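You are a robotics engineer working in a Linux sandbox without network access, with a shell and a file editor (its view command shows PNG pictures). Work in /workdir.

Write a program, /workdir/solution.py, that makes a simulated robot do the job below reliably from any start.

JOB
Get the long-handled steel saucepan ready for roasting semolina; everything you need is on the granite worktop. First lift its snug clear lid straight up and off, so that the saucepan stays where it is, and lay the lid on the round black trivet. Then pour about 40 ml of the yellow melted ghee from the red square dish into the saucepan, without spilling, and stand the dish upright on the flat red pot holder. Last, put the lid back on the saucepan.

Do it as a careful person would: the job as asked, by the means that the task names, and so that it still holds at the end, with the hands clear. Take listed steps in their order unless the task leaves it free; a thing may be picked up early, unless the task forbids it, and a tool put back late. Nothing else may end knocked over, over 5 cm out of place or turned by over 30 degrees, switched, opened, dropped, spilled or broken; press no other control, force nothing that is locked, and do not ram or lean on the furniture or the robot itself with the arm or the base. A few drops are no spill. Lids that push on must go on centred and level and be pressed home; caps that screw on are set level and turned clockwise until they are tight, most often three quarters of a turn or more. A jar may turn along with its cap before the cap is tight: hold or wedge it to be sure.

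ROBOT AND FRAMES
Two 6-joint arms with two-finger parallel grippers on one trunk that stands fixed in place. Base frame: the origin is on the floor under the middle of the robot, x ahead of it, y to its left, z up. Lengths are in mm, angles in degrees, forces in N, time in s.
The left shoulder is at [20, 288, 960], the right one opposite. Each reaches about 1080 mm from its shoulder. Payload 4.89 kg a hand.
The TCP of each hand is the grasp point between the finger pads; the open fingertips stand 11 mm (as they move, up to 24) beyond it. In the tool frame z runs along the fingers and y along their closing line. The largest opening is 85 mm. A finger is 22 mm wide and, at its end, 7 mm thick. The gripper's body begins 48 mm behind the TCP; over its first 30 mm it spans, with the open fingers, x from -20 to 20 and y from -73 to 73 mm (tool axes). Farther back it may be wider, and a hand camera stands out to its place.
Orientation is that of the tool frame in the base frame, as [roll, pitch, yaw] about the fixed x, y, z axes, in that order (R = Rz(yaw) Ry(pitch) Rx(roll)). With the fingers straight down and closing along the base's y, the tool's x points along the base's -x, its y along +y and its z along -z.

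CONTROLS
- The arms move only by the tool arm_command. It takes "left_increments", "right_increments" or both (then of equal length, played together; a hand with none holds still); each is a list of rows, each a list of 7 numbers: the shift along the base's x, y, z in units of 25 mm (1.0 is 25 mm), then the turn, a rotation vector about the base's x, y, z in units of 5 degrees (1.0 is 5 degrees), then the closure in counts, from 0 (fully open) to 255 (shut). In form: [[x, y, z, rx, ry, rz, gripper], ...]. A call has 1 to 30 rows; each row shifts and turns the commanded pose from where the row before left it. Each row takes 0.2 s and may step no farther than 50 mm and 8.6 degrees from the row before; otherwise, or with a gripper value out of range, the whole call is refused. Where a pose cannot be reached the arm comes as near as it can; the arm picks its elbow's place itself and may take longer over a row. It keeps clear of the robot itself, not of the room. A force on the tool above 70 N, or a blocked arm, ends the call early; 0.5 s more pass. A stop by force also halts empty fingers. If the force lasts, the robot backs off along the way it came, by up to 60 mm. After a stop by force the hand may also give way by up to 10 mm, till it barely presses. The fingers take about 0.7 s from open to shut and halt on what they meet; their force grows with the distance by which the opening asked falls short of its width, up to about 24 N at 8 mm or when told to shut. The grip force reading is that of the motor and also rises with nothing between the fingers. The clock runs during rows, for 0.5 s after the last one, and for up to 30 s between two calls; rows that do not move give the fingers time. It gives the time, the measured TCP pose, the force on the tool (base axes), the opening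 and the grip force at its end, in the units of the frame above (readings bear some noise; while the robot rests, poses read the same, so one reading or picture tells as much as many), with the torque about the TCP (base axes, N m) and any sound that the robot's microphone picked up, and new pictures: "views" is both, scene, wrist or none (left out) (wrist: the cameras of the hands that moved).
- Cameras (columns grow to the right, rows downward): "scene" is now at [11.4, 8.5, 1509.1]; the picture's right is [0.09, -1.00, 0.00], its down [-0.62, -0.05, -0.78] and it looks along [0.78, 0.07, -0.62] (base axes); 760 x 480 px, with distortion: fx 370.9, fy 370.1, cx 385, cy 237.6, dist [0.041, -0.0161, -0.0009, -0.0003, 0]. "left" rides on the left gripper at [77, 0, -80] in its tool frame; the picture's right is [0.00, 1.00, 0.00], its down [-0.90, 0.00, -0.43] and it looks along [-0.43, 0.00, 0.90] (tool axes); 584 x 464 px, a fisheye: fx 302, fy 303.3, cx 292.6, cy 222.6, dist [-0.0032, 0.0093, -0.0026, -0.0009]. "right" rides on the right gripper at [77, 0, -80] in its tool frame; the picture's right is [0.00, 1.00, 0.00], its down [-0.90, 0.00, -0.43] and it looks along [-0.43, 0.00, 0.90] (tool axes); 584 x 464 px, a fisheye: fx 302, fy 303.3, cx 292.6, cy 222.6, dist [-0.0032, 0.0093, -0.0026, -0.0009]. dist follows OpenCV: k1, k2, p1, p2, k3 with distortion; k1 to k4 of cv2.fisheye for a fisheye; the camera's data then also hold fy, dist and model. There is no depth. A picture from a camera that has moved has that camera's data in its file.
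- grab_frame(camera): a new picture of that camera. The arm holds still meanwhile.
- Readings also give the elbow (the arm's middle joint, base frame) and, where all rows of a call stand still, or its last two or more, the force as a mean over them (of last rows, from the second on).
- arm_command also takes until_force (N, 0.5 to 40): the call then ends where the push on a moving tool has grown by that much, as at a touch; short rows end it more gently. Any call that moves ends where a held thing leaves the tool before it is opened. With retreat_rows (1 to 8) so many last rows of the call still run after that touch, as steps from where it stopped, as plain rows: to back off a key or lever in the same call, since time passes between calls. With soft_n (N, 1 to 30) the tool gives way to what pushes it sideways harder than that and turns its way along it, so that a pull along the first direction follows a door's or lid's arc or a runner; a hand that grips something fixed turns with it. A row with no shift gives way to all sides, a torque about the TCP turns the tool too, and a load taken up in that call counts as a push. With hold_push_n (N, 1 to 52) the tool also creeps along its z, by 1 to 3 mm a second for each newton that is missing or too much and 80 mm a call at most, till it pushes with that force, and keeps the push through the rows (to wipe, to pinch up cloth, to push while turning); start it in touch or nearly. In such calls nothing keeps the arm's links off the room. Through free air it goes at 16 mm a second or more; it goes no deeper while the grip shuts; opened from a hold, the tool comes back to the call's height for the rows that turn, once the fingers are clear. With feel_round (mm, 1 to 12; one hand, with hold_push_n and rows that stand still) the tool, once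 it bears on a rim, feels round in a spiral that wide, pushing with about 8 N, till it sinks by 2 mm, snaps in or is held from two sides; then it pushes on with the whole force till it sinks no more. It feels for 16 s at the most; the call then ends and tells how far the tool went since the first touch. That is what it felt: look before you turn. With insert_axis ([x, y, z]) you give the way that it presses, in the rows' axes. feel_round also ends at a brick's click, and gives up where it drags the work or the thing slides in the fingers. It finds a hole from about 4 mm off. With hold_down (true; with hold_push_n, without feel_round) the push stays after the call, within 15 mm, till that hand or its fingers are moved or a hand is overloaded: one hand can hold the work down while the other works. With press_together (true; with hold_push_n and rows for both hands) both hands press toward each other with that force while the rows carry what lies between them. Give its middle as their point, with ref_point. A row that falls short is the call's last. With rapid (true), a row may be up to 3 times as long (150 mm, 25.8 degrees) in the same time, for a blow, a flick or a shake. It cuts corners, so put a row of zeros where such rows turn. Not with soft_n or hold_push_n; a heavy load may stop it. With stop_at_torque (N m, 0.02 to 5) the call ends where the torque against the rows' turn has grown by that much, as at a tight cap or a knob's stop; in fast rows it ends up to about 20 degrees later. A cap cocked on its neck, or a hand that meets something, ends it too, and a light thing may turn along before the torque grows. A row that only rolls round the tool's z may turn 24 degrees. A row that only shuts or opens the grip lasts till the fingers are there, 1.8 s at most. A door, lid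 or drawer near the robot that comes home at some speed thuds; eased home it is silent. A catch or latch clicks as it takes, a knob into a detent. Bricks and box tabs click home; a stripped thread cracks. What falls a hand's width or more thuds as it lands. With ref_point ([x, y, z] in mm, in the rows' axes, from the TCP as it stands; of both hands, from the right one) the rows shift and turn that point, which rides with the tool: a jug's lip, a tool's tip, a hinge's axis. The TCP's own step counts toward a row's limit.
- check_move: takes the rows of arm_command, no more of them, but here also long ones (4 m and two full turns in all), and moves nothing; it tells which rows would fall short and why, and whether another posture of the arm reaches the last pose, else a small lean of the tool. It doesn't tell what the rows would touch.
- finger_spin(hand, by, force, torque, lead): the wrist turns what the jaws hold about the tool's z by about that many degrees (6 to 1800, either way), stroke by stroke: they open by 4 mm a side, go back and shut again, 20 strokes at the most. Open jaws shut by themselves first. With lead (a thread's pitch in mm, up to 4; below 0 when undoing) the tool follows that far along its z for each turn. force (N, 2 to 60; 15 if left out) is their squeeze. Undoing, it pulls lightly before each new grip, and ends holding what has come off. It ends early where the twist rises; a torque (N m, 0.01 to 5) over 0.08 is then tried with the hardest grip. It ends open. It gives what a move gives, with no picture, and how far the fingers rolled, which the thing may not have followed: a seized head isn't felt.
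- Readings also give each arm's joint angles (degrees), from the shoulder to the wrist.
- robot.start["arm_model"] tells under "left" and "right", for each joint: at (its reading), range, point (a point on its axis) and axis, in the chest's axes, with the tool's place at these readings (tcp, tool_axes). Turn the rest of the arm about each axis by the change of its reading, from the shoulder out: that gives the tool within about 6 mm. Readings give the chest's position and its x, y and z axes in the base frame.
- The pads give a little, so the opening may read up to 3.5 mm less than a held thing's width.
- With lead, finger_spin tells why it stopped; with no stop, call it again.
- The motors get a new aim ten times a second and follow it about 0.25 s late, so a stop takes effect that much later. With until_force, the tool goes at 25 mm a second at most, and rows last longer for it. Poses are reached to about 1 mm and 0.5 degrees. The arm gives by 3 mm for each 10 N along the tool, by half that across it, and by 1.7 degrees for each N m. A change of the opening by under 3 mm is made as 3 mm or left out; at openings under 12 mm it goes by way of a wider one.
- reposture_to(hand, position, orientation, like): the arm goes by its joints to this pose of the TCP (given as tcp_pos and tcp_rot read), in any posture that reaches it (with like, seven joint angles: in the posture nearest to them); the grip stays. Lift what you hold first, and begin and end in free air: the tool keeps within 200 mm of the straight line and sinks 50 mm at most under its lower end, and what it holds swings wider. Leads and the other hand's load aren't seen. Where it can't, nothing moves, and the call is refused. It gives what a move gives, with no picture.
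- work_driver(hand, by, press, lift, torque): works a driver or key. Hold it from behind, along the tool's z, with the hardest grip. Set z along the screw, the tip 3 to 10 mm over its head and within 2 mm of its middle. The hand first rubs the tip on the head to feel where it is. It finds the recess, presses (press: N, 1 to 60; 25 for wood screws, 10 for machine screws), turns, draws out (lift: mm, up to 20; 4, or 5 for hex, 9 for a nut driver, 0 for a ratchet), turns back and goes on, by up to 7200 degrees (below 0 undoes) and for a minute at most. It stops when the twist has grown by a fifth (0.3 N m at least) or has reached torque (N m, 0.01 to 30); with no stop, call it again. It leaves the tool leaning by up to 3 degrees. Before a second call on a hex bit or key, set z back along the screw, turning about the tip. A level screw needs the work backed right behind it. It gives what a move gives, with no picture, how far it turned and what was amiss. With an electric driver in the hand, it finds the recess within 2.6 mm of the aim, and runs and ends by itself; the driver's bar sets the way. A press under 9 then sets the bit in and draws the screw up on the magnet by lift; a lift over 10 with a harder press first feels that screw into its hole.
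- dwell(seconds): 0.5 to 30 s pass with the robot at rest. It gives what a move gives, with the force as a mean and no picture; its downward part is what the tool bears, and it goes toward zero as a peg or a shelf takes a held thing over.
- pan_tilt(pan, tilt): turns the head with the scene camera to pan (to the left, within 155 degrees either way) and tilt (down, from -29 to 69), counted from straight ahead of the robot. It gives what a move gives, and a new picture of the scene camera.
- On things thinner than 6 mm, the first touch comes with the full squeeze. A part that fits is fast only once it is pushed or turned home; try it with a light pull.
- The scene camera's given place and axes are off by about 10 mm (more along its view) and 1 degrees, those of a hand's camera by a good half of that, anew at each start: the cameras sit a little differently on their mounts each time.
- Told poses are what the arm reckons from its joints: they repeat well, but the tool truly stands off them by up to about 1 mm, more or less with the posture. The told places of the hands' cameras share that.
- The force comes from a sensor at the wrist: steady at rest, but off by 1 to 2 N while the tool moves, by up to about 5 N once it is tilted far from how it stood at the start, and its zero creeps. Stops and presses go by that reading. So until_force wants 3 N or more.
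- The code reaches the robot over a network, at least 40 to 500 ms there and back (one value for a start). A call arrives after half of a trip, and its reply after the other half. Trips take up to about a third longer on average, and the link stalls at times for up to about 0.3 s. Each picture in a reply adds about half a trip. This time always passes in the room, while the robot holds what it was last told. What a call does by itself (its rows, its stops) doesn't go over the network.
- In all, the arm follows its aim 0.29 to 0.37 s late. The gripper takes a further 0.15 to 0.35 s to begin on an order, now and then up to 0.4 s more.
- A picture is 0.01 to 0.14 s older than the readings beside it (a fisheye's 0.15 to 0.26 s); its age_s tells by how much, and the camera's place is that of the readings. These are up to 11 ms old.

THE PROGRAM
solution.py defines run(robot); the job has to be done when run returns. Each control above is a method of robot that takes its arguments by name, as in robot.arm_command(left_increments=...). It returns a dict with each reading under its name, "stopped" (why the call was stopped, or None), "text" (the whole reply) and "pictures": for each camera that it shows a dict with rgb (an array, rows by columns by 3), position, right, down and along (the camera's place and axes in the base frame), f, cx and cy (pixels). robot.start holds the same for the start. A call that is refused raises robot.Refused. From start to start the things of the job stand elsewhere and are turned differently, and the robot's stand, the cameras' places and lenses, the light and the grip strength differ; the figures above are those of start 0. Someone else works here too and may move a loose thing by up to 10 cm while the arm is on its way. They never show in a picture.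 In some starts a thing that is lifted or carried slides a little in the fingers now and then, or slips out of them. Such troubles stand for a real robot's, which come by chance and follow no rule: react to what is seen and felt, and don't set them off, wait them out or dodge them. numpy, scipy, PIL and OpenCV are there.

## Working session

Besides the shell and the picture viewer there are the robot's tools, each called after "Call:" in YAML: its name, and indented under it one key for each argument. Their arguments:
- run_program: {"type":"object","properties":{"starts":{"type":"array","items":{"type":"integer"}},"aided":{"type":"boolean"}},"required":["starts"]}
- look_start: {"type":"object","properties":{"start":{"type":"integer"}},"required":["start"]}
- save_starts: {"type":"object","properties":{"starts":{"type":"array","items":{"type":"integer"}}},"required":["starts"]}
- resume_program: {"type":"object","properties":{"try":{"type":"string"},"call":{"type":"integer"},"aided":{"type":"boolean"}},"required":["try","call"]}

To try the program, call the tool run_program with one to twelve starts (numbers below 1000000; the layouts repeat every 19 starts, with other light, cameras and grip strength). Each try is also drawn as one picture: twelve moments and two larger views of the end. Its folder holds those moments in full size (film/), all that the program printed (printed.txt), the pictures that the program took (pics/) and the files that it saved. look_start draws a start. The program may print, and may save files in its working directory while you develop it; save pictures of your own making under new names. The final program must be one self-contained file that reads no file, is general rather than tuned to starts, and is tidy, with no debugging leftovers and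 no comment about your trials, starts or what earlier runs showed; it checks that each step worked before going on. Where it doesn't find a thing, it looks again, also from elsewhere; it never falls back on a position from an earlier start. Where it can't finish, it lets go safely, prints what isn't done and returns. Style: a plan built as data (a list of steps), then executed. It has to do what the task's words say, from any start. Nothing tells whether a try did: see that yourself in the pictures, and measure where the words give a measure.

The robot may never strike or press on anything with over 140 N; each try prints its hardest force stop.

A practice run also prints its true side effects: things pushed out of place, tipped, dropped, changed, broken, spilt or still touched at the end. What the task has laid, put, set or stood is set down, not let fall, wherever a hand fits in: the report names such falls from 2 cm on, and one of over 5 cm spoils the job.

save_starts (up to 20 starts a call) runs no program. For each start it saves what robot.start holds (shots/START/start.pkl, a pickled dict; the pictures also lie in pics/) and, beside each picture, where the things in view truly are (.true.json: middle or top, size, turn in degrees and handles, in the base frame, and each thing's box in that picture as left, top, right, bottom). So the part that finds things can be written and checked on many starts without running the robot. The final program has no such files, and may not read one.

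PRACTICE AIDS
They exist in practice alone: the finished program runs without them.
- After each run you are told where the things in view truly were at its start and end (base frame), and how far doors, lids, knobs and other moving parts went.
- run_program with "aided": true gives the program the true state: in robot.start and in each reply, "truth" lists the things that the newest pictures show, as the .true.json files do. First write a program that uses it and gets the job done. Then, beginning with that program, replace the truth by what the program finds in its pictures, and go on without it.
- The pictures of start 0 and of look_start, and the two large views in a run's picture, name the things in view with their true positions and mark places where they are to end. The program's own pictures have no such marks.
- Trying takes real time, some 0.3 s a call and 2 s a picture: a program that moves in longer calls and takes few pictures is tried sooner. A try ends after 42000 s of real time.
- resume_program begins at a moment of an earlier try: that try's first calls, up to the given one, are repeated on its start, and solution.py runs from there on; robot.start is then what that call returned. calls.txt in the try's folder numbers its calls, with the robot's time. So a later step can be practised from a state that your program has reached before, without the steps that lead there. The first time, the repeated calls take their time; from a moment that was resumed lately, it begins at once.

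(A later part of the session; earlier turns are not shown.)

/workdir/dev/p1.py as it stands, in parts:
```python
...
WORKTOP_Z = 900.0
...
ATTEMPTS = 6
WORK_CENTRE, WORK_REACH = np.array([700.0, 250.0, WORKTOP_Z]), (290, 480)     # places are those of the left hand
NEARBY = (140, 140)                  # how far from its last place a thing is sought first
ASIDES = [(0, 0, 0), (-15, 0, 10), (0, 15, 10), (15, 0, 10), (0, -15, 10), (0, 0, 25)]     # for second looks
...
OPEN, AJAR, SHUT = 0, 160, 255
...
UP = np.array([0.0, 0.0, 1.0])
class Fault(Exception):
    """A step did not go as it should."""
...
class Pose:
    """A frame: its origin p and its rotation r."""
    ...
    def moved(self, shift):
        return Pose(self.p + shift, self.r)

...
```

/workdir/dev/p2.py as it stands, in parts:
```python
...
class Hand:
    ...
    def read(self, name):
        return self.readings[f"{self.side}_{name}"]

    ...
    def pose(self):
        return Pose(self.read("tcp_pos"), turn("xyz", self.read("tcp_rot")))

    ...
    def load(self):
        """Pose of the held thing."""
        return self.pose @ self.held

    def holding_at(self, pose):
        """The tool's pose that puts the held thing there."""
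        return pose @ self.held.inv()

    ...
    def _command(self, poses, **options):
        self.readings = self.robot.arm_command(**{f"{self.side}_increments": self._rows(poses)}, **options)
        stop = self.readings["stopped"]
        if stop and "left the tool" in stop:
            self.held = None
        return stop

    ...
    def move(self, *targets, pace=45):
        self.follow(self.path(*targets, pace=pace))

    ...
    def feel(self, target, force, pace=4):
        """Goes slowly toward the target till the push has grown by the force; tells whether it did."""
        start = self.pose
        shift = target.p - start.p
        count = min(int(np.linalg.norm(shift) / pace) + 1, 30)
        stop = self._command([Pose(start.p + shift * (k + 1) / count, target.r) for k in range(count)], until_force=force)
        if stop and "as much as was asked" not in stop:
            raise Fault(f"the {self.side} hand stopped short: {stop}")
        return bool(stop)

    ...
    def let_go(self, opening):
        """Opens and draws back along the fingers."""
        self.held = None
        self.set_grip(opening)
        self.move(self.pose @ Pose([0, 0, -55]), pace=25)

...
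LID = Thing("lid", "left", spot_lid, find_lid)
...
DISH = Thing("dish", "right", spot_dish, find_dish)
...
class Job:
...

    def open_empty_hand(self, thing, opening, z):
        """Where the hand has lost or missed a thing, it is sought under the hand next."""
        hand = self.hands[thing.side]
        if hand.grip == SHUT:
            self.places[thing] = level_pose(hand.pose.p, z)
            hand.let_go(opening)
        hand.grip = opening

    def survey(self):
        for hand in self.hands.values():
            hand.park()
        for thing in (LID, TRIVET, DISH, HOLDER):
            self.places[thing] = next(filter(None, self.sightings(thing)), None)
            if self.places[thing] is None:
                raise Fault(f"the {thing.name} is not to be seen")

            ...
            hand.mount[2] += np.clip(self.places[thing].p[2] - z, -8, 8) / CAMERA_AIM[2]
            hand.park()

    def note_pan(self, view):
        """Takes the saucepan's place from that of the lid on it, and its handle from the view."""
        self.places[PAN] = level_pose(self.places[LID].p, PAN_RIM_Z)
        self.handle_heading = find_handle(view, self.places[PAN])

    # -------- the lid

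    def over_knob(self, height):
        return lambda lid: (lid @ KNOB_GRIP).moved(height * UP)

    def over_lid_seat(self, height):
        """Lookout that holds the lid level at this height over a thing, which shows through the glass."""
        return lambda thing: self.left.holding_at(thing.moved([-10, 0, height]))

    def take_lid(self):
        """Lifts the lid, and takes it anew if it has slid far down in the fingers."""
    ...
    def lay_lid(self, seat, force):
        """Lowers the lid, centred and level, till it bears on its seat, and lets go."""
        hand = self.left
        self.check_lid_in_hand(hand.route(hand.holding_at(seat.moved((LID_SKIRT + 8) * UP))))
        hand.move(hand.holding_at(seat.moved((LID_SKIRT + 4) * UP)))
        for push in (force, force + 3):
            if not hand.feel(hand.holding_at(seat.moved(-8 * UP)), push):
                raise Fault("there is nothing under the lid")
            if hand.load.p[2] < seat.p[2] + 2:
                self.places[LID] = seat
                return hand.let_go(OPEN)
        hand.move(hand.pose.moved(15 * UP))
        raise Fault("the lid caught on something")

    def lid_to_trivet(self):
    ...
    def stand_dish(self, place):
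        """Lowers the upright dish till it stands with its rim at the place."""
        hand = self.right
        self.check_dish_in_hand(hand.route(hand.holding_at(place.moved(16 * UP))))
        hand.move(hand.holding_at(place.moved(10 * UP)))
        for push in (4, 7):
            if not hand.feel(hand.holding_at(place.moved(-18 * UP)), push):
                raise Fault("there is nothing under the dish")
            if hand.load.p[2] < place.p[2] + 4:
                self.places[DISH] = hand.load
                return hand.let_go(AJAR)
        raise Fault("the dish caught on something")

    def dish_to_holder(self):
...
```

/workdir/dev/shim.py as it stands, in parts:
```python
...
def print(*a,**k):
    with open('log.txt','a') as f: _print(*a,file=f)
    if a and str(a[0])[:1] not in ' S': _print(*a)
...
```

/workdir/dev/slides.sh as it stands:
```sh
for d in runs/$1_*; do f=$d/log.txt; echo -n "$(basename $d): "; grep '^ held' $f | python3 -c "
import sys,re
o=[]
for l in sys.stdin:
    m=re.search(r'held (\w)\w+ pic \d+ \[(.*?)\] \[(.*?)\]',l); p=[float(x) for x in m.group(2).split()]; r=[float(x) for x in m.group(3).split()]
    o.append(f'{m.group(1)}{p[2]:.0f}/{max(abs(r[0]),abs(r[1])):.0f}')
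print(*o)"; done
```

Call:
run_program:
  starts: [210,212,213,214,215,216,217,218,219,220,221,222]
  aided: true

```text
start 210: the program ran to its end; ended at 203 s after 83 calls; force stops 0; side effects: none; picture: runs/016_start210/film.png
truly, at the start (base frame, mm): saucepan lid middle [657.0, 266.0, 1015.0], turned -103.0 degrees; trivet middle [718.0, 561.0, 909.0], turned -175.0 degrees; red square dish middle [649.0, -296.0, 926.0], turned 103.0 degrees; saucepan middle [638.0, 185.0, 949.0], turned -103.0 degrees; pot holder middle [764.0, -493.0, 906.0], turned 10.0 degrees
truly, at the end (base frame, mm): saucepan lid middle [657.0, 265.0, 1015.0], turned -101.0 degrees; trivet middle [718.0, 561.0, 909.0], turned -175.0 degrees; red square dish middle [765.0, -506.0, 937.0], turned 91.0 degrees; saucepan middle [638.0, 185.0, 949.0], turned -103.0 degrees; pot holder middle [765.0, -493.0, 906.0], turned 10.0 degrees
truly, parts that move: top baking unit drawer slides from 0 (shut) to 475 (open) mm: 0 at the start, 0 to 0 on the way, 0 at the end; simmer burner knob turns from 0 (shut) to 170 (open) degrees: 0 at the start, 0 to 0 on the way, 0 at the end; second baking unit drawer slides from 0 (shut) to 475 (open) mm: 0 at the start, 0 to 0 on the way, 0 at the end; power burner knob turns from 0 (shut) to 170 (open) degrees: 0 at the start, 0 to 0 on the way, 0 at the end
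Done, with 40 ml of ghee poured.

start 212: the program ran to its end; ended at 186 s after 81 calls; force stops 0; side effects: none; picture: runs/016_start212/film.png
truly, at the start (base frame, mm): saucepan lid middle [577.0, 143.0, 1015.0], turned -100.0 degrees; trivet middle [765.0, 566.0, 909.0], turned -168.0 degrees; red square dish middle [617.0, -234.0, 926.0], turned -76.0 degrees; saucepan middle [563.0, 61.0, 949.0], turned -100.0 degrees; pot holder middle [540.0, -474.0, 906.0], turned -5.0 degrees
truly, at the end (base frame, mm): saucepan lid middle [578.0, 144.0, 1016.0], turned -100.0 degrees; trivet middle [765.0, 566.0, 909.0], turned -168.0 degrees; red square dish middle [539.0, -487.0, 937.0], turned -91.0 degrees; saucepan middle [563.0, 61.0, 949.0], turned -100.0 degrees; pot holder middle [540.0, -474.0, 906.0], turned -5.0 degrees; simmer burner knob middle [788.0, -631.0, 928.0], turned to 0.0 degrees (shut 0.0, open 170.0); small blue bowl middle [800.0, 380.0, 926.0], turned -90.0 degrees
truly, parts that move: simmer burner knob turns from 0 (shut) to 170 (open) degrees: 0 at the start, 0 to 0 on the way, 0 at the end; top baking unit drawer slides from 0 (shut) to 475 (open) mm: 0 at the start, 0 to 0 on the way, 0 at the end; second baking unit drawer slides from 0 (shut) to 475 (open) mm: 0 at the start, 0 to 0 on the way, 0 at the end; power burner knob turns from 0 (shut) to 170 (open) degrees: 0 at the start, 0 to 0 on the way, 0 at the end
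Done, with 40 ml of ghee poured.

start 213: the program ran to its end; ended at 211 s after 81 calls; force stops 0; side effects: none; picture: runs/016_start213/film.png
truly, at the start (base frame, mm): saucepan lid middle [650.0, 150.0, 1015.0], turned -90.0 degrees; trivet middle [590.0, 429.0, 909.0], turned 90.0 degrees; red square dish middle [612.0, -196.0, 926.0], turned 165.0 degrees; saucepan middle [650.0, 67.0, 949.0], turned -90.0 degrees; pot holder middle [592.0, -441.0, 906.0], turned -167.0 degrees
truly, at the end (base frame, mm): saucepan lid middle [650.0, 150.0, 1015.0], turned -90.0 degrees; trivet middle [590.0, 429.0, 909.0], turned 90.0 degrees; red square dish middle [589.0, -431.0, 937.0], turned -180.0 degrees; saucepan middle [650.0, 67.0, 949.0], turned -90.0 degrees; pot holder middle [592.0, -441.0, 906.0], turned -167.0 degrees
truly, parts that move: top baking unit drawer slides from 0 (shut) to 475 (open) mm: 0 at the start, 0 to 0 on the way, 0 at the end; simmer burner knob turns from 0 (shut) to 170 (open) degrees: 0 at the start, 0 to 0 on the way, 0 at the end; second baking unit drawer slides from 0 (shut) to 475 (open) mm: 0 at the start, 0 to 0 on the way, 0 at the end; power burner knob turns from 0 (shut) to 170 (open) degrees: 0 at the start, 0 to 0 on the way, 0 at the end
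Done, with 40 ml of ghee poured.

start 214: the program ran to its end; ended at 229 s after 81 calls; force stops 0; side effects: none; picture: runs/016_start214/film.png
truly, at the start (base frame, mm): saucepan lid middle [590.0, 49.0, 1015.0], turned 94.0 degrees; trivet middle [597.0, 541.0, 909.0], turned 165.0 degrees; red square dish middle [620.0, -150.0, 926.0], turned -90.0 degrees; saucepan middle [584.0, 132.0, 949.0], turned 94.0 degrees; pot holder middle [591.0, -365.0, 906.0], turned 32.0 degrees
truly, at the end (base frame, mm): saucepan lid middle [591.0, 50.0, 1016.0], turned 94.0 degrees; trivet middle [597.0, 541.0, 909.0], turned 165.0 degrees; red square dish middle [596.0, -375.0, 937.0], turned -91.0 degrees; saucepan middle [584.0, 132.0, 949.0], turned 94.0 degrees; pot holder middle [591.0, -365.0, 906.0], turned 32.0 degrees
truly, parts that move: top baking unit drawer slides from 0 (shut) to 475 (open) mm: 0 at the start, 0 to 0 on the way, 0 at the end; simmer burner knob turns from 0 (shut) to 170 (open) degrees: 0 at the start, 0 to 0 on the way, 0 at the end; second baking unit drawer slides from 0 (shut) to 475 (open) mm: 0 at the start, 0 to 0 on the way, 0 at the end; power burner knob turns from 0 (shut) to 170 (open) degrees: 0 at the start, 0 to 0 on the way, 0 at the end
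Done, with 40 ml of ghee poured.

start 215: the program ran to its end; ended at 201 s after 82 calls; force stops 0; side effects: none; picture: runs/016_start215/film.png
truly, at the start (base frame, mm): saucepan lid middle [576.0, 189.0, 1015.0], turned -73.0 degrees; trivet middle [632.0, 450.0, 909.0], turned -148.0 degrees; red square dish middle [688.0, -178.0, 926.0], turned 155.0 degrees; saucepan middle [600.0, 109.0, 949.0], turned -73.0 degrees; pot holder middle [705.0, -455.0, 906.0], turned -36.0 degrees
truly, at the end (base frame, mm): saucepan lid middle [575.0, 189.0, 1015.0], turned -77.0 degrees; trivet middle [632.0, 450.0, 909.0], turned -148.0 degrees; red square dish middle [698.0, -463.0, 937.0], turned -179.0 degrees; saucepan middle [600.0, 109.0, 949.0], turned -73.0 degrees; pot holder middle [705.0, -455.0, 906.0], turned -36.0 degrees
truly, parts that move: top baking unit drawer slides from 0 (shut) to 475 (open) mm: 0 at the start, 0 to 0 on the way, 0 at the end; simmer burner knob turns from 0 (shut) to 170 (open) degrees: 0 at the start, 0 to 0 on the way, 0 at the end; second baking unit drawer slides from 0 (shut) to 475 (open) mm: 0 at the start, 0 to 0 on the way, 0 at the end; power burner knob turns from 0 (shut) to 170 (open) degrees: 0 at the start, 0 to 0 on the way, 0 at the end
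Done, with 40 ml of ghee poured.

start 216: the program ran to its end; ended at 232 s after 89 calls; force stops 0; side effects: none; picture: runs/016_start216/film.png
truly, at the start (base frame, mm): saucepan lid middle [600.0, 100.0, 1015.0], turned -90.0 degrees; trivet middle [527.0, 371.0, 909.0], turned 98.0 degrees; red square dish middle [553.0, -235.0, 926.0], turned 165.0 degrees; saucepan middle [600.0, 17.0, 949.0], turned -90.0 degrees; pot holder middle [715.0, -438.0, 906.0], turned 97.0 degrees
truly, at the end (base frame, mm): saucepan lid middle [599.0, 101.0, 1015.0], turned -83.0 degrees; trivet middle [527.0, 371.0, 909.0], turned 98.0 degrees; red square dish middle [727.0, -438.0, 937.0], turned -180.0 degrees; saucepan middle [600.0, 17.0, 949.0], turned -90.0 degrees; pot holder middle [715.0, -437.0, 906.0], turned 97.0 degrees; simmer burner knob middle [788.0, -631.0, 928.0], turned to 0.0 degrees (shut 0.0, open 170.0); small blue bowl middle [800.0, 380.0, 926.0], turned -90.0 degrees
truly, parts that move: simmer burner knob turns from 0 (shut) to 170 (open) degrees: 0 at the start, 0 to 0 on the way, 0 at the end; top baking unit drawer slides from 0 (shut) to 475 (open) mm: 0 at the start, 0 to 0 on the way, 0 at the end; second baking unit drawer slides from 0 (shut) to 475 (open) mm: 0 at the start, 0 to 0 on the way, 0 at the end; power burner knob turns from 0 (shut) to 170 (open) degrees: 0 at the start, 0 to 0 on the way, 0 at the end
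put the lid back on the saucepan: the lid caught on something
Done, with 41 ml of ghee poured.

start 217: the program ran to its end; ended at 231 s after 81 calls; force stops 0; side effects: none; picture: runs/016_start217/film.png
truly, at the start (base frame, mm): saucepan lid middle [650.0, 100.0, 1015.0], turned -90.0 degrees; trivet middle [593.0, 608.0, 909.0], turned -126.0 degrees; red square dish middle [554.0, -278.0, 926.0], turned 155.0 degrees; saucepan middle [650.0, 17.0, 949.0], turned -90.0 degrees; pot holder middle [823.0, -444.0, 906.0], turned -97.0 degrees
truly, at the end (base frame, mm): saucepan lid middle [650.0, 100.0, 1015.0], turned -90.0 degrees; trivet middle [593.0, 608.0, 909.0], turned -126.0 degrees; red square dish middle [811.0, -444.0, 937.0], turned -179.0 degrees; saucepan middle [650.0, 17.0, 949.0], turned -90.0 degrees; pot holder middle [823.0, -445.0, 906.0], turned -97.0 degrees
truly, parts that move: top baking unit drawer slides from 0 (shut) to 475 (open) mm: 0 at the start, 0 to 0 on the way, 0 at the end; simmer burner knob turns from 0 (shut) to 170 (open) degrees: 0 at the start, 0 to 0 on the way, 0 at the end; second baking unit drawer slides from 0 (shut) to 475 (open) mm: 0 at the start, 0 to 0 on the way, 0 at the end; power burner knob turns from 0 (shut) to 170 (open) degrees: 0 at the start, 0 to 0 on the way, 0 at the end
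Done, with 40 ml of ghee poured.

start 218: the program ran to its end; ended at 218 s after 81 calls; force stops 0; side effects: none; picture: runs/016_start218/film.png
truly, at the start (base frame, mm): saucepan lid middle [650.0, 50.0, 1015.0], turned -90.0 degrees; trivet middle [581.0, 284.0, 909.0], turned -16.0 degrees; red square dish middle [620.0, -250.0, 926.0], turned -90.0 degrees; saucepan middle [650.0, -33.0, 949.0], turned -90.0 degrees; pot holder middle [760.0, -510.0, 906.0], turned 137.0 degrees
truly, at the end (base frame, mm): saucepan lid middle [649.0, 50.0, 1015.0], turned -90.0 degrees; trivet middle [581.0, 284.0, 909.0], turned -15.0 degrees; red square dish middle [770.0, -500.0, 937.0], turned -90.0 degrees; saucepan middle [650.0, -33.0, 949.0], turned -90.0 degrees; pot holder middle [760.0, -510.0, 906.0], turned 137.0 degrees
truly, parts that move: top baking unit drawer slides from 0 (shut) to 475 (open) mm: 0 at the start, 0 to 0 on the way, 0 at the end; simmer burner knob turns from 0 (shut) to 170 (open) degrees: 0 at the start, 0 to 0 on the way, 0 at the end; second baking unit drawer slides from 0 (shut) to 475 (open) mm: 0 at the start, 0 to 0 on the way, 0 at the end; power burner knob turns from 0 (shut) to 170 (open) degrees: 0 at the start, 0 to 0 on the way, 0 at the end
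Done, with 41 ml of ghee poured.

start 219: the program ran to its end; ended at 192 s after 81 calls; force stops 0; side effects: none; picture: runs/016_start219/film.png
truly, at the start (base frame, mm): saucepan lid middle [587.0, 2.0, 1015.0], turned 96.0 degrees; trivet middle [681.0, 562.0, 909.0], turned 108.0 degrees; red square dish middle [518.0, -237.0, 926.0], turned -20.0 degrees; saucepan middle [578.0, 85.0, 949.0], turned 96.0 degrees; pot holder middle [600.0, -486.0, 906.0], turned 174.0 degrees
truly, at the end (base frame, mm): saucepan lid middle [586.0, 2.0, 1015.0], turned 96.0 degrees; trivet middle [681.0, 562.0, 909.0], turned 108.0 degrees; red square dish middle [601.0, -476.0, 937.0], turned 0.0 degrees; saucepan middle [578.0, 85.0, 949.0], turned 96.0 degrees; pot holder middle [600.0, -486.0, 906.0], turned 174.0 degrees; simmer burner knob middle [788.0, -631.0, 928.0], turned to 0.0 degrees (shut 0.0, open 170.0); small blue bowl middle [800.0, 380.0, 926.0], turned -90.0 degrees
truly, parts that move: simmer burner knob turns from 0 (shut) to 170 (open) degrees: 0 at the start, 0 to 0 on the way, 0 at the end; top baking unit drawer slides from 0 (shut) to 475 (open) mm: 0 at the start, 0 to 0 on the way, 0 at the end; second baking unit drawer slides from 0 (shut) to 475 (open) mm: 0 at the start, 0 to 0 on the way, 0 at the end; power burner knob turns from 0 (shut) to 170 (open) degrees: 0 at the start, 0 to 0 on the way, 0 at the end
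Done, with 41 ml of ghee poured.

start 220: the program ran to its end; ended at 221 s after 94 calls; force stops 0; side effects: none; picture: runs/016_start220/film.png
truly, at the start (base frame, mm): saucepan lid middle [650.0, 100.0, 1015.0], turned -90.0 degrees; trivet middle [759.0, 592.0, 909.0], turned 51.0 degrees; red square dish middle [621.0, -243.0, 926.0], turned 4.0 degrees; saucepan middle [650.0, 17.0, 949.0], turned -90.0 degrees; pot holder middle [695.0, -449.0, 906.0], turned -61.0 degrees
truly, at the end (base frame, mm): saucepan lid middle [650.0, 100.0, 1015.0], turned -89.0 degrees; trivet middle [759.0, 591.0, 909.0], turned 51.0 degrees; red square dish middle [685.0, -454.0, 937.0], turned 1.0 degrees; saucepan middle [650.0, 17.0, 949.0], turned -90.0 degrees; pot holder middle [695.0, -449.0, 906.0], turned -61.0 degrees
truly, parts that move: top baking unit drawer slides from 0 (shut) to 475 (open) mm: 0 at the start, 0 to 0 on the way, 0 at the end; simmer burner knob turns from 0 (shut) to 170 (open) degrees: 0 at the start, 0 to 0 on the way, 0 at the end; second baking unit drawer slides from 0 (shut) to 475 (open) mm: 0 at the start, 0 to 0 on the way, 0 at the end; power burner knob turns from 0 (shut) to 170 (open) degrees: 0 at the start, 0 to 0 on the way, 0 at the end
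put the lid back on the saucepan: the left hand stopped short: stopped in row 5 (left hand): the held thing left the tool; the commanded pose is now the measured one
Done, with 39 ml of ghee poured.

start 221: the program ran to its end; ended at 240 s after 108 calls; force stops 0; side effects: none; picture: runs/016_start221/film.png
truly, at the start (base frame, mm): saucepan lid middle [697.0, 90.0, 1015.0], turned 103.0 degrees; trivet middle [663.0, 521.0, 909.0], turned 134.0 degrees; red square dish middle [657.0, -107.0, 926.0], turned -23.0 degrees; saucepan middle [679.0, 171.0, 949.0], turned 103.0 degrees; pot holder middle [653.0, -327.0, 906.0], turned -32.0 degrees
truly, at the end (base frame, mm): saucepan lid middle [697.0, 91.0, 1015.0], turned 99.0 degrees; trivet middle [663.0, 521.0, 909.0], turned 134.0 degrees; red square dish middle [645.0, -337.0, 937.0], turned 0.0 degrees; saucepan middle [679.0, 171.0, 949.0], turned 103.0 degrees; pot holder middle [653.0, -327.0, 906.0], turned -32.0 degrees
truly, parts that move: top baking unit drawer slides from 0 (shut) to 475 (open) mm: 0 at the start, 0 to 0 on the way, 0 at the end; simmer burner knob turns from 0 (shut) to 170 (open) degrees: 0 at the start, 0 to 0 on the way, 0 at the end; second baking unit drawer slides from 0 (shut) to 475 (open) mm: 0 at the start, 0 to 0 on the way, 0 at the end
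put the lid back on the saucepan: the left hand stopped short: stopped in row 5 (left hand): the held thing left the tool; the commanded pose is now the measured one
Done, with 39 ml of ghee poured.

start 222: the program ran to its end; ended at 218 s after 82 calls; force stops 0; side effects: none; picture: runs/016_start222/film.png
truly, at the start (base frame, mm): saucepan lid middle [600.0, 100.0, 1015.0], turned -90.0 degrees; trivet middle [623.0, 614.0, 909.0], turned 30.0 degrees; red square dish middle [536.0, -238.0, 926.0], turned 109.0 degrees; saucepan middle [600.0, 17.0, 949.0], turned -90.0 degrees; pot holder middle [668.0, -475.0, 906.0], turned 19.0 degrees
truly, at the end (base frame, mm): saucepan lid middle [601.0, 100.0, 1015.0], turned -90.0 degrees; trivet middle [623.0, 614.0, 909.0], turned 30.0 degrees; red square dish middle [671.0, -486.0, 937.0], turned 90.0 degrees; saucepan middle [600.0, 17.0, 949.0], turned -90.0 degrees; pot holder middle [669.0, -475.0, 906.0], turned 20.0 degrees; simmer burner knob middle [788.0, -631.0, 928.0], turned to 0.0 degrees (shut 0.0, open 170.0); small blue bowl middle [800.0, 380.0, 926.0], turned -90.0 degrees
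truly, parts that move: simmer burner knob turns from 0 (shut) to 170 (open) degrees: 0 at the start, 0 to 0 on the way, 0 at the end; top baking unit drawer slides from 0 (shut) to 475 (open) mm: 0 at the start, 0 to 0 on the way, 0 at the end; second baking unit drawer slides from 0 (shut) to 475 (open) mm: 0 at the start, 0 to 0 on the way, 0 at the end; power burner knob turns from 0 (shut) to 170 (open) degrees: 0 at the start, 0 to 0 on the way, 0 at the end
Done, with 40 ml of ghee poured.
```

```bash
cd /workdir; sh dev/slides.sh 016; echo; for s in 216 220 221; do echo == $s; sed -n '/STEP put/,/STEP take/p' runs/016_start$s/log.txt | cut -c1-165; done
```

```text
016_start210: l1/0 l-3/2 r1/1 r1/1 r1/1 r1/1 l0/4 l0/4
016_start212: l-0/0 l-0/0 r0/1 r1/0 r1/0 r1/0 l-0/0 l-1/0
016_start213: l0/0 l-0/0 r2/1 r1/2 r1/2 r1/2 l1/0 l1/0
016_start214: l0/0 l-0/0 r1/1 r1/1 r2/1 r1/1 l0/0 l0/0
016_start215: l0/1 l-2/3 r1/0 r-5/1 r-6/1 r-6/1 l0/0 l0/1
016_start216: l-5/1 l-4/1 r2/0 r1/1 r1/1 r1/1 l-0/0 l0/0 l-3/0 l-9/0
016_start217: l-0/1 l-0/0 r1/0 r1/1 r0/1 r-4/1 l1/0 l0/0
016_start218: l1/0 l0/0 r0/1 r1/1 r1/1 r-5/2 l-0/0 l0/0
016_start219: l0/0 l0/0 r2/0 r1/1 r2/0 r2/1 l0/0 l-0/0
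016_start220: l-2/3 l-4/7 r2/1 r2/1 r1/1 r1/1 l-0/0 l-1/3 l-0/3
016_start221: l0/0 l-3/4 r1/0 r1/0 r1/1 r1/0 l-16/1 l-16/1 l0/0 l-4/8
016_start222: l0/1 l1/0 r1/2 r2/1 r2/1 r1/1 l0/0 l0/1

== 216
STEP put the lid back on the saucepan 167.4
    170.8 l 9 [527.8, 370.0, 1089.6] [179.3, 0.0, -179.8] F [0.0, 0.5, -0.1] w 85.2  
 find lid pic 30 (array([528. , 371. , 929.2]), 0.0, 0.5) err [-1.  0.] [1.05, 0.68] cpu 0.23
    173.4 l 6 [528.8, 371.3, 1004.2] [179.8, -0.1, 179.7] F [0.5, -0.3, 0.7] w 85.2  
 find lid pic 31 (array([528.7, 371.3, 929.7]), 0.0, 0.1) err [-0.3  0.3] [0.9, 0.7] cpu 0.25
    175.1 l 1 [528.7, 371.2, 999.5] [179.8, -0.1, -179.8] F [0.5, -0.2, 0.8] w 85.2  
    177.5 l 7 [529.0, 371.3, 974.9] [179.8, -0.1, 179.7] F [0.5, -0.2, 0.5] w 85.2 8 
    181.1 l 1 [528.9, 371.3, 975.0] [179.9, -0.1, 179.7] F [-0.2, -0.4, 0.8] w 40.8  
    183.9 l 9 [528.5, 371.1, 990.8] [179.8, -0.1, -179.8] F [0.5, -0.5, -3.4] w 40.8  
    187.7 l 7 [528.9, 371.2, 1081.8] [179.8, -0.1, -179.8] F [-0.2, 0.2, -3.1] w 40.8  
 held left pic 32 [-0.4  0.2 -0.1] [-0.2 -0.1 -0.2] tilt 0.0 err [-0.6  0.5  1. ] 0.74
    191.6 l 11 [589.4, 100.0, 1160.6] [-179.8, -0.1, 179.7] F [0.0, 0.0, -3.2] w 40.8  
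 find saucepan pic 33 (array([600. , 100.7, 995. ]), 0.0, 0.0) err [-0.   0.7] [0.54, 0.57] cpu 0.93
    194.6 l 4 [590.8, 100.8, 1114.6] [179.7, -0.1, -179.8] F [-0.4, 0.0, -2.2] w 40.8  
 find saucepan pic 34 (array([600.1, 100.6, 995. ]), 0.0, 0.0) err [0.1 0.6] [0.48, 0.52] cpu 0.98
    197.5 l 4 [600.4, 100.4, 1060.8] [179.7, -0.1, -179.8] F [0.2, 0.1, -2.6] w 40.8  
 held left pic 35 [-0.1  0.   0. ] [ 0.  -0.  -0.2] tilt 0.3 err [0.2 0.5 1.1] 0.7
    199.4 l 1 [600.4, 100.5, 1056.7] [-179.7, -0.1, -179.8] F [-0.3, 0.1, -2.7] w 40.8  
    201.6 l 6 [600.6, 100.4, 1046.1] [179.9, 0.0, -179.8] F [0.2, -0.2, -1.3] w 40.8 12 stopped in row 6 (left hand): the force on the tool changed by as much as w
    203.3 l 4 [600.6, 100.4, 1046.1] [179.9, 0.0, -179.8] F [-0.9, -0.1, -0.7] w 40.8 15 stopped in row 4 (left hand): the force on the tool changed by as much as w
    204.5 l 1 [600.7, 100.4, 1060.7] [179.8, -0.1, -179.8] F [-0.3, 0.0, -3.3] w 40.8  
put the lid back on the saucepan: the lid caught on something
    206.0 l 2 [600.7, 100.4, 1060.6] [179.8, -0.1, -179.8] F [-0.3, -0.1, -3.3] w 40.8  
 held left pic 36 [-0.3 -0.1 -2.9] [ 0.1 -0.1 -0.2] tilt 0.3 err [0.4 0.4 1. ] 0.71
    209.1 l 7 [590.0, 100.7, 1163.4] [-179.7, 0.0, -179.8] F [0.2, -0.3, -3.1] w 40.8  
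 find saucepan pic 37 (array([600.2, 100.5, 995. ]), 0.0, 0.0) err [0.2 0.5] [0.49, 0.53] cpu 0.98
    212.1 l 4 [590.4, 100.4, 1118.1] [-179.7, 0.0, -179.8] F [0.3, -0.4, -2.5] w 40.8  
 find saucepan pic 38 (array([600.1, 100.6, 995. ]), 0.0, 0.0) err [0.1 0.6] [0.48, 0.52] cpu 0.94
    215.0 l 4 [600.6, 100.9, 1064.0] [179.8, 0.0, -179.8] F [0.0, -0.1, -2.0] w 40.8  
 held left pic 39 [-0.3 -0.6 -9.1] [-0.2  0.2 -0.2] tilt 0.2 err [0.4 0.5 1.2] 0.72
    216.9 l 1 [600.5, 100.7, 1066.0] [179.8, 0.0, -179.8] F [0.2, 0.2, -2.6] w 40.8  
    219.2 l 6 [599.8, 101.0, 1052.0] [179.5, 0.6, -179.8] F [0.1, -0.5, -2.7] w 40.8 12 stopped in row 6 (left hand): the force on the tool changed by as much as w
    221.2 l 1 [600.0, 100.8, 1052.2] [179.8, 0.3, -179.8] F [-0.1, -0.4, -0.3] w 85.2  
    223.2 l 5 [599.7, 100.7, 1106.8] [179.8, 0.3, -179.8] F [0.0, -0.2, -0.1] w 85.2  
    224.9 l 3 [599.5, 101.0, 1117.2] [-179.7, 0.3, -179.8] F [0.0, -0.1, -0.5] w 85.2  
 find lid pic 40 (array([599.5, 101.2, 997.4]), 0.0, 0.2) err [0.5 0.2] [1.41, 0.69] cpu 0.38
STEP take the hands clear 224.9
== 220
STEP put the lid back on the saucepan 150.7
    154.1 l 11 [761.4, 590.3, 1089.2] [179.5, 0.1, 180.0] F [0.0, -0.4, 0.0] w 85.1  
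 find lid pic 30 (array([761.8, 591.2, 929. ]), -0.0, 1.0) err [ 1.8 -0.8] [1.1, 0.65] cpu 0.36
    156.5 l 6 [761.4, 590.4, 1004.4] [178.9, 0.1, 180.0] F [0.8, 0.1, 0.6] w 85.1  
 find lid pic 31 (array([762. , 591.6, 929.8]), -0.0, 0.1) err [ 2.  -0.4] [0.98, 0.67] cpu 0.34
    157.8 l 1 [762.7, 591.5, 999.4] [-180.0, 0.1, 180.0] F [0.2, 0.1, -0.4] w 85.1  
    160.0 l 7 [761.7, 592.1, 975.2] [-179.5, 0.0, -180.0] F [0.5, -0.1, 0.5] w 85.1 8 
    163.8 l 1 [761.8, 591.9, 975.4] [-179.5, 0.0, -180.0] F [-0.2, -0.2, 0.3] w 40.7  
    166.4 l 9 [762.4, 591.7, 990.4] [180.0, 0.0, 180.0] F [0.7, 0.4, -3.3] w 40.7  
    169.7 l 7 [760.9, 592.0, 1082.6] [180.0, 0.0, 180.0] F [0.2, -0.1, -3.6] w 40.7  
 held left pic 32 [ 0.3  0.8 -0.3] [ 0.3  0.2 -0. ] tilt 0.4 err [ 2.3 -0.3  1.6] 0.71
    171.9 l 16 [728.1, 456.8, 1103.8] [180.0, -0.1, 180.0] F [0.2, 0.0, -0.2] w 0.0  stopped in row 5 (left hand): the held thing left the tool; the commanded p
put the lid back on the saucepan: the left hand stopped short: stopped in row 5 (left hand): the held thing left the tool; the commanded pose is now the measured one
    173.8 l 1 [728.1, 457.1, 1103.7] [-179.9, -0.1, 180.0] F [-0.1, 0.2, 0.1] w 84.7  
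    175.6 l 5 [728.2, 457.3, 1158.4] [-179.9, -0.1, 180.0] F [0.3, -0.4, -0.6] w 84.7  
    176.9 l 3 [728.2, 457.3, 1157.4] [-179.9, -0.1, 180.0] F [0.1, -0.4, 0.1] w 84.7  
 find lid pic 34 (array([752.9, 553.8, 929.2]), 0.0, 0.6) err [ 0.9 -0.2] [0.53, 0.19, 0.3, 0.12, 0.13, 0.37, 0.25, 0.26] cpu 1.34
    180.5 l 7 [753.2, 553.0, 1089.4] [179.2, 0.2, 180.0] F [0.0, -0.1, 0.2] w 84.7  
 find lid pic 35 (array([753.5, 553.2, 929.7]), 0.0, 1.1) err [ 1.5 -0.8] [0.96, 0.78] cpu 0.25
    182.8 l 6 [753.4, 551.9, 1004.4] [178.8, -0.4, 180.0] F [0.2, 0.0, 0.2] w 84.7  
 find lid pic 36 (array([754. , 553.1, 929.7]), 0.1, 3.6) err [ 2.  -0.9] [0.86, 0.62, 0.28, 0.21, 0.21, 0.42, 0.36, 0.42] cpu 1.87
    185.7 l 1 [756.9, 552.0, 999.7] [179.2, -3.5, -180.0] F [0.0, -0.2, 0.5] w 84.7  
    187.9 l 7 [756.9, 552.2, 973.9] [179.2, -3.5, -180.0] F [0.2, -0.4, 0.0] w 84.7 8 
    191.7 l 1 [756.4, 552.0, 975.3] [179.2, -3.4, 179.9] F [-0.1, 0.5, 2.6] w 40.7  
    194.2 l 9 [756.6, 552.1, 989.9] [178.8, -3.5, -179.5] F [-0.2, -0.2, -3.2] w 40.7  
    197.5 l 7 [756.7, 552.3, 1082.0] [178.8, -3.8, 180.0] F [0.3, 0.4, -2.9] w 40.7  
 held left pic 37 [-0.6  0.6 -0.6] [-0.7 -3.2  0. ] tilt 0.8 err [1.2 0.6 0.9] 0.67
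    201.9 l 15 [643.7, 97.9, 1160.1] [179.2, -3.3, -180.0] F [0.2, 0.0, -3.3] w 40.7  
 find saucepan pic 38 (array([651.1,  99.2, 995. ]), 0.0, 0.0) err [ 1.1 -0.8] [0.45, 0.49] cpu 0.92
    204.2 l 3 [644.4, 98.1, 1115.3] [179.5, -2.9, 180.0] F [-0.6, -0.5, -2.2] w 40.7  
 find saucepan pic 39 (array([650.8,  99.5, 995. ]), 0.0, 0.0) err [ 0.8 -0.5] [0.47, 0.53] cpu 0.93
    206.8 l 4 [653.8, 98.6, 1061.6] [179.5, -3.2, 180.0] F [0.3, -0.2, -2.4] w 40.7  
 held left pic 40 [-1.  -0.1 -0.1] [ 0.2 -3.4  0. ] tilt 0.7 err [ 0.2 -0.3  0.9] 0.73
    208.5 l 1 [654.8, 99.9, 1057.1] [-180.0, -3.1, -180.0] F [-0.1, -0.5, -3.0] w 40.7  
    210.5 l 6 [654.1, 100.0, 1043.1] [180.0, -3.5, 179.9] F [-0.8, 0.0, -1.6] w 40.7 12 stopped in row 6 (left hand): the force on the tool changed by as much as w
    212.1 l 1 [654.3, 99.9, 1043.3] [180.0, -3.5, -180.0] F [-0.6, 0.0, -0.1] w 85.1  
    213.9 l 5 [657.5, 99.8, 1098.1] [180.0, -3.4, -180.0] F [-0.1, -0.4, 0.4] w 85.1  
    215.3 l 3 [650.9, 99.4, 1116.8] [180.0, -0.4, -180.0] F [0.5, 0.2, 0.0] w 85.1  
 find lid pic 41 (array([650.7,  99.7, 997.3]), -0.0, 0.2) err [ 0.7 -0.3] [1.33, 0.72] cpu 0.27
STEP take the hands clear 215.3
== 221
STEP put the lid back on the saucepan 148.5
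    151.5 l 9 [662.5, 520.4, 1089.0] [179.3, -0.1, 179.8] F [-0.4, 0.2, 0.0] w 85.1  
 find lid pic 31 (array([661.4, 520.8, 929.4]), 0.0, 1.1) err [-0.6 -0.2] [1.1, 0.65] cpu 0.24
    153.7 l 6 [661.8, 520.5, 1004.3] [179.4, -0.9, -179.8] F [0.4, -0.4, 0.4] w 85.1  
 find lid pic 32 (array([661.7, 521.1, 929.4]), 0.0, 0.2) err [-0.3  0.1] [1.03, 0.71] cpu 0.36
    155.1 l 1 [661.6, 521.6, 998.8] [179.9, -0.4, -179.8] F [0.0, -0.1, 0.3] w 85.1  
    157.2 l 7 [661.9, 521.1, 975.0] [179.9, 0.1, 179.8] F [-0.2, 0.1, 0.0] w 85.1 8 
    160.7 l 1 [661.8, 521.0, 975.2] [179.9, 0.1, 179.8] F [-0.3, 0.5, 0.2] w 40.3  
    163.8 l 9 [662.0, 520.6, 990.3] [179.9, -0.4, 179.8] F [-0.2, 0.0, -3.1] w 40.9  
    167.1 l 7 [661.8, 520.6, 1082.2] [179.9, -0.3, -179.7] F [-0.2, -0.1, -3.2] w 40.9  
 held left pic 33 [ -0.6   0.5 -15.9] [-0.2 -0.6 -0.3] tilt 0.3 err [-1.2  0.2  0.6] 0.68
    169.7 l 6 [663.3, 521.0, 1009.0] [179.9, -0.8, -179.7] F [-0.3, 0.0, -2.4] w 40.9  
 held left pic 34 [ -0.2   1.1 -15.7] [-0.7 -0.3 -0.3] tilt 0.8 err [-0.6  1.4  0.6] 0.63
    171.1 l 1 [662.0, 518.9, 1004.8] [179.4, -0.3, -179.7] F [-0.2, 0.1, -2.3] w 40.9  
    172.9 l 6 [662.4, 518.7, 991.2] [179.0, -0.3, -179.7] F [-0.2, -0.1, -2.1] w 40.9 4 stopped in row 6 (left hand): the force on the tool changed by as much as w
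    174.9 l 1 [662.5, 519.0, 991.2] [179.2, -0.2, -179.7] F [-0.2, 0.0, 0.1] w 85.1  
    176.7 l 5 [662.5, 517.8, 1046.4] [179.2, -0.2, -179.7] F [-0.2, 0.2, -0.7] w 85.1  
    178.0 l 3 [661.7, 520.9, 1089.5] [179.7, -0.2, 179.8] F [0.0, 0.1, 0.2] w 85.1  
 find lid pic 35 (array([661.8, 519.6, 928.9]), 0.0, 0.6) err [-1.2  0.6] [1.1, 0.65] cpu 0.25
    180.2 l 6 [662.0, 519.1, 1003.8] [179.4, -0.2, -179.8] F [-0.1, 0.0, 0.2] w 85.1  
 find lid pic 36 (array([661.8, 519.4, 929.1]), 0.0, 0.2) err [-1.2  0.4] [1.05, 0.71] cpu 0.27
    181.7 l 1 [662.1, 519.7, 998.8] [179.9, -0.1, 179.7] F [-0.2, 0.5, 0.5] w 85.1  
    183.8 l 7 [662.5, 519.3, 974.5] [179.9, -0.2, -179.8] F [-0.1, 0.4, 0.9] w 85.1 8 
    187.5 l 1 [662.4, 519.3, 974.6] [179.8, -0.1, -179.7] F [0.1, 0.7, 0.9] w 40.3  
    190.0 l 9 [661.8, 519.2, 989.3] [179.9, -0.2, 179.7] F [-0.2, -0.2, -3.1] w 40.3  
    192.6 l 7 [660.9, 518.8, 1076.4] [179.7, 0.3, -179.6] F [-0.3, -0.1, 0.2] w 6.5  stopped in row 5 (left hand): the held thing left the tool; the commanded p
put the lid back on the saucepan: the left hand stopped short: stopped in row 5 (left hand): the held thing left the tool; the commanded pose is now the measured one
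    194.6 l 1 [661.1, 518.8, 1076.6] [179.7, 0.2, -179.6] F [-0.5, -0.3, 0.1] w 85.1  
    196.3 l 5 [660.9, 518.7, 1131.0] [179.7, 0.2, -179.6] F [-0.3, 0.2, -0.4] w 85.1  
    197.6 l 3 [660.7, 518.6, 1157.6] [179.7, 0.1, 179.9] F [-0.4, -0.1, -0.2] w 85.1  
 find lid pic 38 (array([660.6, 521.6, 928.1]), -0.0, 0.9) err [-1.4 -0.4] [0.75, 0.3, 0.33, 0.24, 0.21, 0.49, 0.33, 0.33] cpu 1.32
    200.9 l 6 [660.6, 520.6, 1087.9] [179.7, 0.1, 179.9] F [-0.1, -0.1, 0.4] w 85.1  
 find lid pic 39 (array([660.6, 521.8, 928.9]), 0.0, 1.0) err [-1.4 -0.2] [1.1, 0.64] cpu 0.27
    203.2 l 6 [660.6, 521.9, 1003.5] [178.9, -0.2, -179.7] F [-0.5, 0.1, 0.4] w 85.1  
 find lid pic 40 (array([661. , 522.1, 929.6]), 0.0, 0.2) err [-1.   0.1] [1.03, 0.72] cpu 0.36
    204.6 l 1 [661.6, 521.7, 1000.3] [-180.0, -0.1, 179.8] F [-0.4, -0.1, 0.6] w 85.1  
    206.8 l 7 [660.9, 522.0, 974.0] [179.9, -0.2, 179.8] F [-0.4, 0.0, 0.5] w 85.1 8 
    210.2 l 1 [660.8, 521.5, 974.5] [179.6, -0.1, -179.8] F [-0.3, 0.2, 0.6] w 40.3  
    212.7 l 9 [660.5, 522.6, 990.2] [179.7, -0.1, -179.9] F [-0.7, -0.3, -3.2] w 40.3  
    216.0 l 7 [661.4, 521.7, 1082.0] [-179.8, -0.1, -179.9] F [-0.5, -0.2, -3.4] w 40.3  
 held left pic 41 [-0.   0.   0.5] [-0.4  0.1 -0.1] tilt 0.6 err [-0.6  0.8  0.8] 0.64
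    220.1 l 14 [685.7, 90.6, 1159.1] [179.7, -0.2, 179.6] F [-0.6, 0.3, -3.1] w 40.0  
 find saucepan pic 42 (array([696.8,  91. , 995. ]), 0.0, 0.0) err [-0.9  0.8] [0.55, 0.59] cpu 0.91
    222.3 l 3 [686.3, 90.2, 1114.3] [179.6, 0.3, -179.9] F [-0.4, 0.0, -2.7] w 40.0  
 find saucepan pic 43 (array([696. ,  90.9, 995. ]), 0.0, 0.0) err [-1.7  0.8] [0.48, 0.51] cpu 0.95
    224.8 l 4 [695.9, 91.3, 1060.9] [179.6, 0.2, -179.8] F [-0.2, 0.0, -2.7] w 40.0  
 held left pic 44 [-0.4 -5.7 -3.8] [-8.4 -0.  -0.2] tilt 8.0 err [-0.4  0.5  0.2] 0.69
    226.7 l 2 [697.0, 89.0, 1060.7] [171.2, -0.3, -179.8] F [-0.4, 0.4, -3.4] w 40.0  
    228.8 l 6 [696.2, 89.8, 1046.2] [171.7, 0.3, -179.8] F [-0.6, -0.1, -2.0] w 40.0 12 stopped in row 6 (left hand): the force on the tool changed by as much as w
    230.3 l 1 [696.6, 89.6, 1045.8] [171.7, -0.1, -179.8] F [-0.7, 0.0, 0.0] w 85.1  
    232.0 l 5 [696.0, 81.3, 1100.4] [171.7, -0.1, -179.8] F [-0.2, 0.5, -0.4] w 85.1  
    233.5 l 4 [696.0, 91.1, 1117.3] [179.9, 0.2, -179.8] F [-0.4, 0.0, 0.4] w 85.1  
 find lid pic 45 (array([696.2,  91.1, 997.1]), 0.0, 0.1) err [-0.8  0.1] [1.41, 0.74] cpu 0.38
STEP take the hands clear 233.5
```

```bash
cd /workdir; python - <<'EOF'
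p1=open('dev/p1.py').read(); p2=open('dev/p2.py').read()
def rep(s,a,b):
    assert s.count(a)==1,(a,s.count(a))
    return s.replace(a,b)
p2=rep(p2,'''        for push in (force, force + 3):
            if not hand.feel(hand.holding_at(seat.moved(-8 * UP)), push):
                raise Fault("there is nothing under the lid")
            if hand.load.p[2] < seat.p[2] + 2:
                self.places[LID] = seat
                return hand.let_go(OPEN)
        hand.move(hand.pose.moved(15 * UP))
        raise Fault("the lid caught on something")
''','''        self.lower(LID, seat, force, 2, self.check_lid_in_hand)
        hand.let_go(OPEN)
''')
p2=rep(p2,'''        for push in (4, 7):
            if not hand.feel(hand.holding_at(place.moved(-18 * UP)), push):
                raise Fault("there is nothing under the dish")
            if hand.load.p[2] < place.p[2] + 4:
                self.places[DISH] = hand.load
                return hand.let_go(AJAR)
        raise Fault("the dish caught on something")
''','''        self.lower(DISH, place, 4, 4, self.check_dish_in_hand)
        hand.let_go(AJAR)
''')
a=p2.index("    def open_empty_hand("); b=p2.index("    def survey(")
oe=p2[a:b]; p2=p2[:a]+p2[b:]
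p2=rep(p2,"    # -------- the lid\n\n",'''    # -------- taking and setting down

'''+oe+'''    def lower(self, thing, seat, force, slack, check_in_hand):
        """Lowers a held thing till it bears on its seat. Where it seems to stop short, it may only have slid."""
        hand = self.hands[thing.side]
        for push in (force, force + 3):
            if not hand.feel(hand.holding_at(seat.moved(-4 * slack * UP)), push):
                raise Fault(f"there is nothing under the {thing.name}")
            if hand.load.p[2] > seat.p[2] + slack:
                check_in_hand()
            if hand.load.p[2] <= seat.p[2] + slack:
                self.places[thing] = seat
                return
        hand.move(hand.pose.moved(15 * UP))
        raise Fault(f"the {thing.name} caught on something")

    # -------- the lid

''')
p2=rep(p2,'''        stop = self._command([Pose(start.p + shift * (k + 1) / count, target.r) for k in range(count)], until_force=force)
''','''        poses = [Pose(start.p + shift * (k + 1) / count, target.r) for k in range(count)]
        stop = self._command(poses, until_force=force)
''')
p1=rep(p1,"WORK_REACH = np.array([700.0, 250.0, WORKTOP_Z]), (290, 480)     # places are those of the left hand\n","WORK_REACH = np.array([700.0, 250.0, WORKTOP_Z]), (290, 480)     # the right hand's places are mirrored\n")
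open('dev/p1.py','w').write(p1); open('dev/p2.py','w').write(p2)
EOF
cat dev/p1.py dev/p2.py > /tmp/sol.py; awk 'length>120{print FILENAME": "FNR": "length}' /tmp/sol.py; python -m pyflakes /tmp/sol.py 2>&1 | head; python - <<'EOF'
import re
s=open('/tmp/sol.py').read()
names=set(re.findall(r'^([A-Z_]+(?:, [A-Z_]+)*) =',s,re.M)); names={n for g in names for n in g.split(', ')}|set(re.findall(r'def (\w+)',s))
print([n for n in names if len(re.findall(r'\b'+n+r'\b',s))<2])
EOF
sed -n 1,85p /tmp/sol.py; wc -l /tmp/sol.py
```

```text
python3.13: No module named pyflakes
['__matmul__']
"""Lid off the saucepan, 40 ml of ghee in, dish onto the pot holder, lid back on.

The left hand moves the lid by its knob. The right hand holds the dish by one wall and pours over
a corner; the amount is measured by the level of the ghee in the dish. Lengths are in mm, angles
in degrees, volumes in ml.
"""
from collections import namedtuple
from contextlib import suppress
from itertools import chain, combinations, product
from operator import itemgetter

import cv2
import numpy as np
from scipy.ndimage import gaussian_filter1d
from scipy.optimize import brentq, least_squares, minimize
from scipy.spatial.transform import Rotation

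# ---------------------------------------------------------------- measures of the things

WORKTOP_Z = 900.0
TRIVET_TOP_Z = WORKTOP_Z + 18
TRIVET_RADIUS = 90.0
HOLDER_TOP_Z = WORKTOP_Z + 12
HOLDER_HALF_WIDTH = 89.0
PAN_RIM_Z = WORKTOP_Z + 95
PAN_RADIUS = 87.4
PAN_RIM = [(PAN_RADIUS, 0, 1.0), (PAN_RADIUS - 13, 0, -0.35)]    # an edge, and none just inside it
HANDLE_END = 257.0                   # from the middle of the pan

# The lid's frame lies in the middle of its outer edge.
LID_RADIUS = 90.0
LID_BAND = [(LID_RADIUS, 0, 1.0), (82, 3, 0.5), (86, 1.5, -1.0)]     # two edges, and none between them
LID_SKIRT = 11.0
LID_SEATED_Z = WORKTOP_Z + 97
KNOB_TOP = 47.0
KNOB_WIDTH = 41.0
LID_WEIGHT = 3.2
LID_HEIGHTS = (LID_SEATED_Z, TRIVET_TOP_Z + LID_SKIRT, WORKTOP_Z + LID_SKIRT)

# The dish's frame lies in the middle of its rim; its walls are a rounded square that narrows downward.
DISH_HEIGHT = 51.7
DISH_DEPTH = 48.0
DISH_HALF_WIDTH = 50.2               # inside, at the rim
DISH_WALL = 3.6
DISH_SLOPE = 0.194
DISH_SQUARENESS = 4.85

# ---------------------------------------------------------------- how the job is done

ATTEMPTS = 6
WORK_CENTRE, WORK_REACH = np.array([700.0, 250.0, WORKTOP_Z]), (290, 480)     # the right hand's places are mirrored
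NEARBY = (140, 140)                  # how far from its last place a thing is sought first
ASIDES = [(0, 0, 0), (-15, 0, 10), (0, 15, 10), (15, 0, 10), (0, -15, 10), (0, 0, 25)]     # for second looks
TRAVEL_Z = WORKTOP_Z + 182           # of a tool whose load clears the saucepan
PARKING_PLACE = np.array([480.0, 520.0, 1200.0])
OPEN, AJAR, SHUT = 0, 160, 255
SAFE_SLIDE = 5.0                     # of a thing in the fingers

# A stand is the distance, heading and lean from which a hand camera looks at a place.
CALIBRATION_PLACE = np.array([640.0, 330.0, WORKTOP_Z + 50])
CALIBRATION_STANDS = [(290, 65, -12), (330, 0, 0), (290, -65, -12), (270, 0, 22)]
SIDE_STAND = (380, -60, 20)

PORTION, PORTION_SLACK = 40.0, 4.5
CLINGING = 22.5                      # what the level shows over and above the pool behind the lip
LIP_HEADING, LIP_RADIUS = 135.0, 63.7
LIP_OFFSET = 22.0                    # past the middle of the pan, so that the dish can dip into it
POURING_HEADINGS = (-8, 0, 8, 16, 24, 32, -16, -24)
OUTWARD = np.array([0.7, 0.7, 0.0])   # from the right shoulder toward the saucepan
STEEPEST_TILT = 72.0
DRAIN_TIME = 2.5
SETTLING_TIME = 2.5

LID_FIT = 0.48                       # the least score of a true lid
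SECTORS = 48                         # into which a circle in a picture is divided
UP = np.array([0.0, 0.0, 1.0])


class Fault(Exception):
    """A step did not go as it should."""


# ---------------------------------------------------------------- geometry

def turn(axes, angles):
1135 /tmp/sol.py
```

```bash
cd /workdir; cat dev/p1.py dev/p2.py > solution.py; cp solution.py dev/final_a.py; python -c "import solution; print(len(solution.PLAN))"; rm -rf __pycache__
```

```text
8
```

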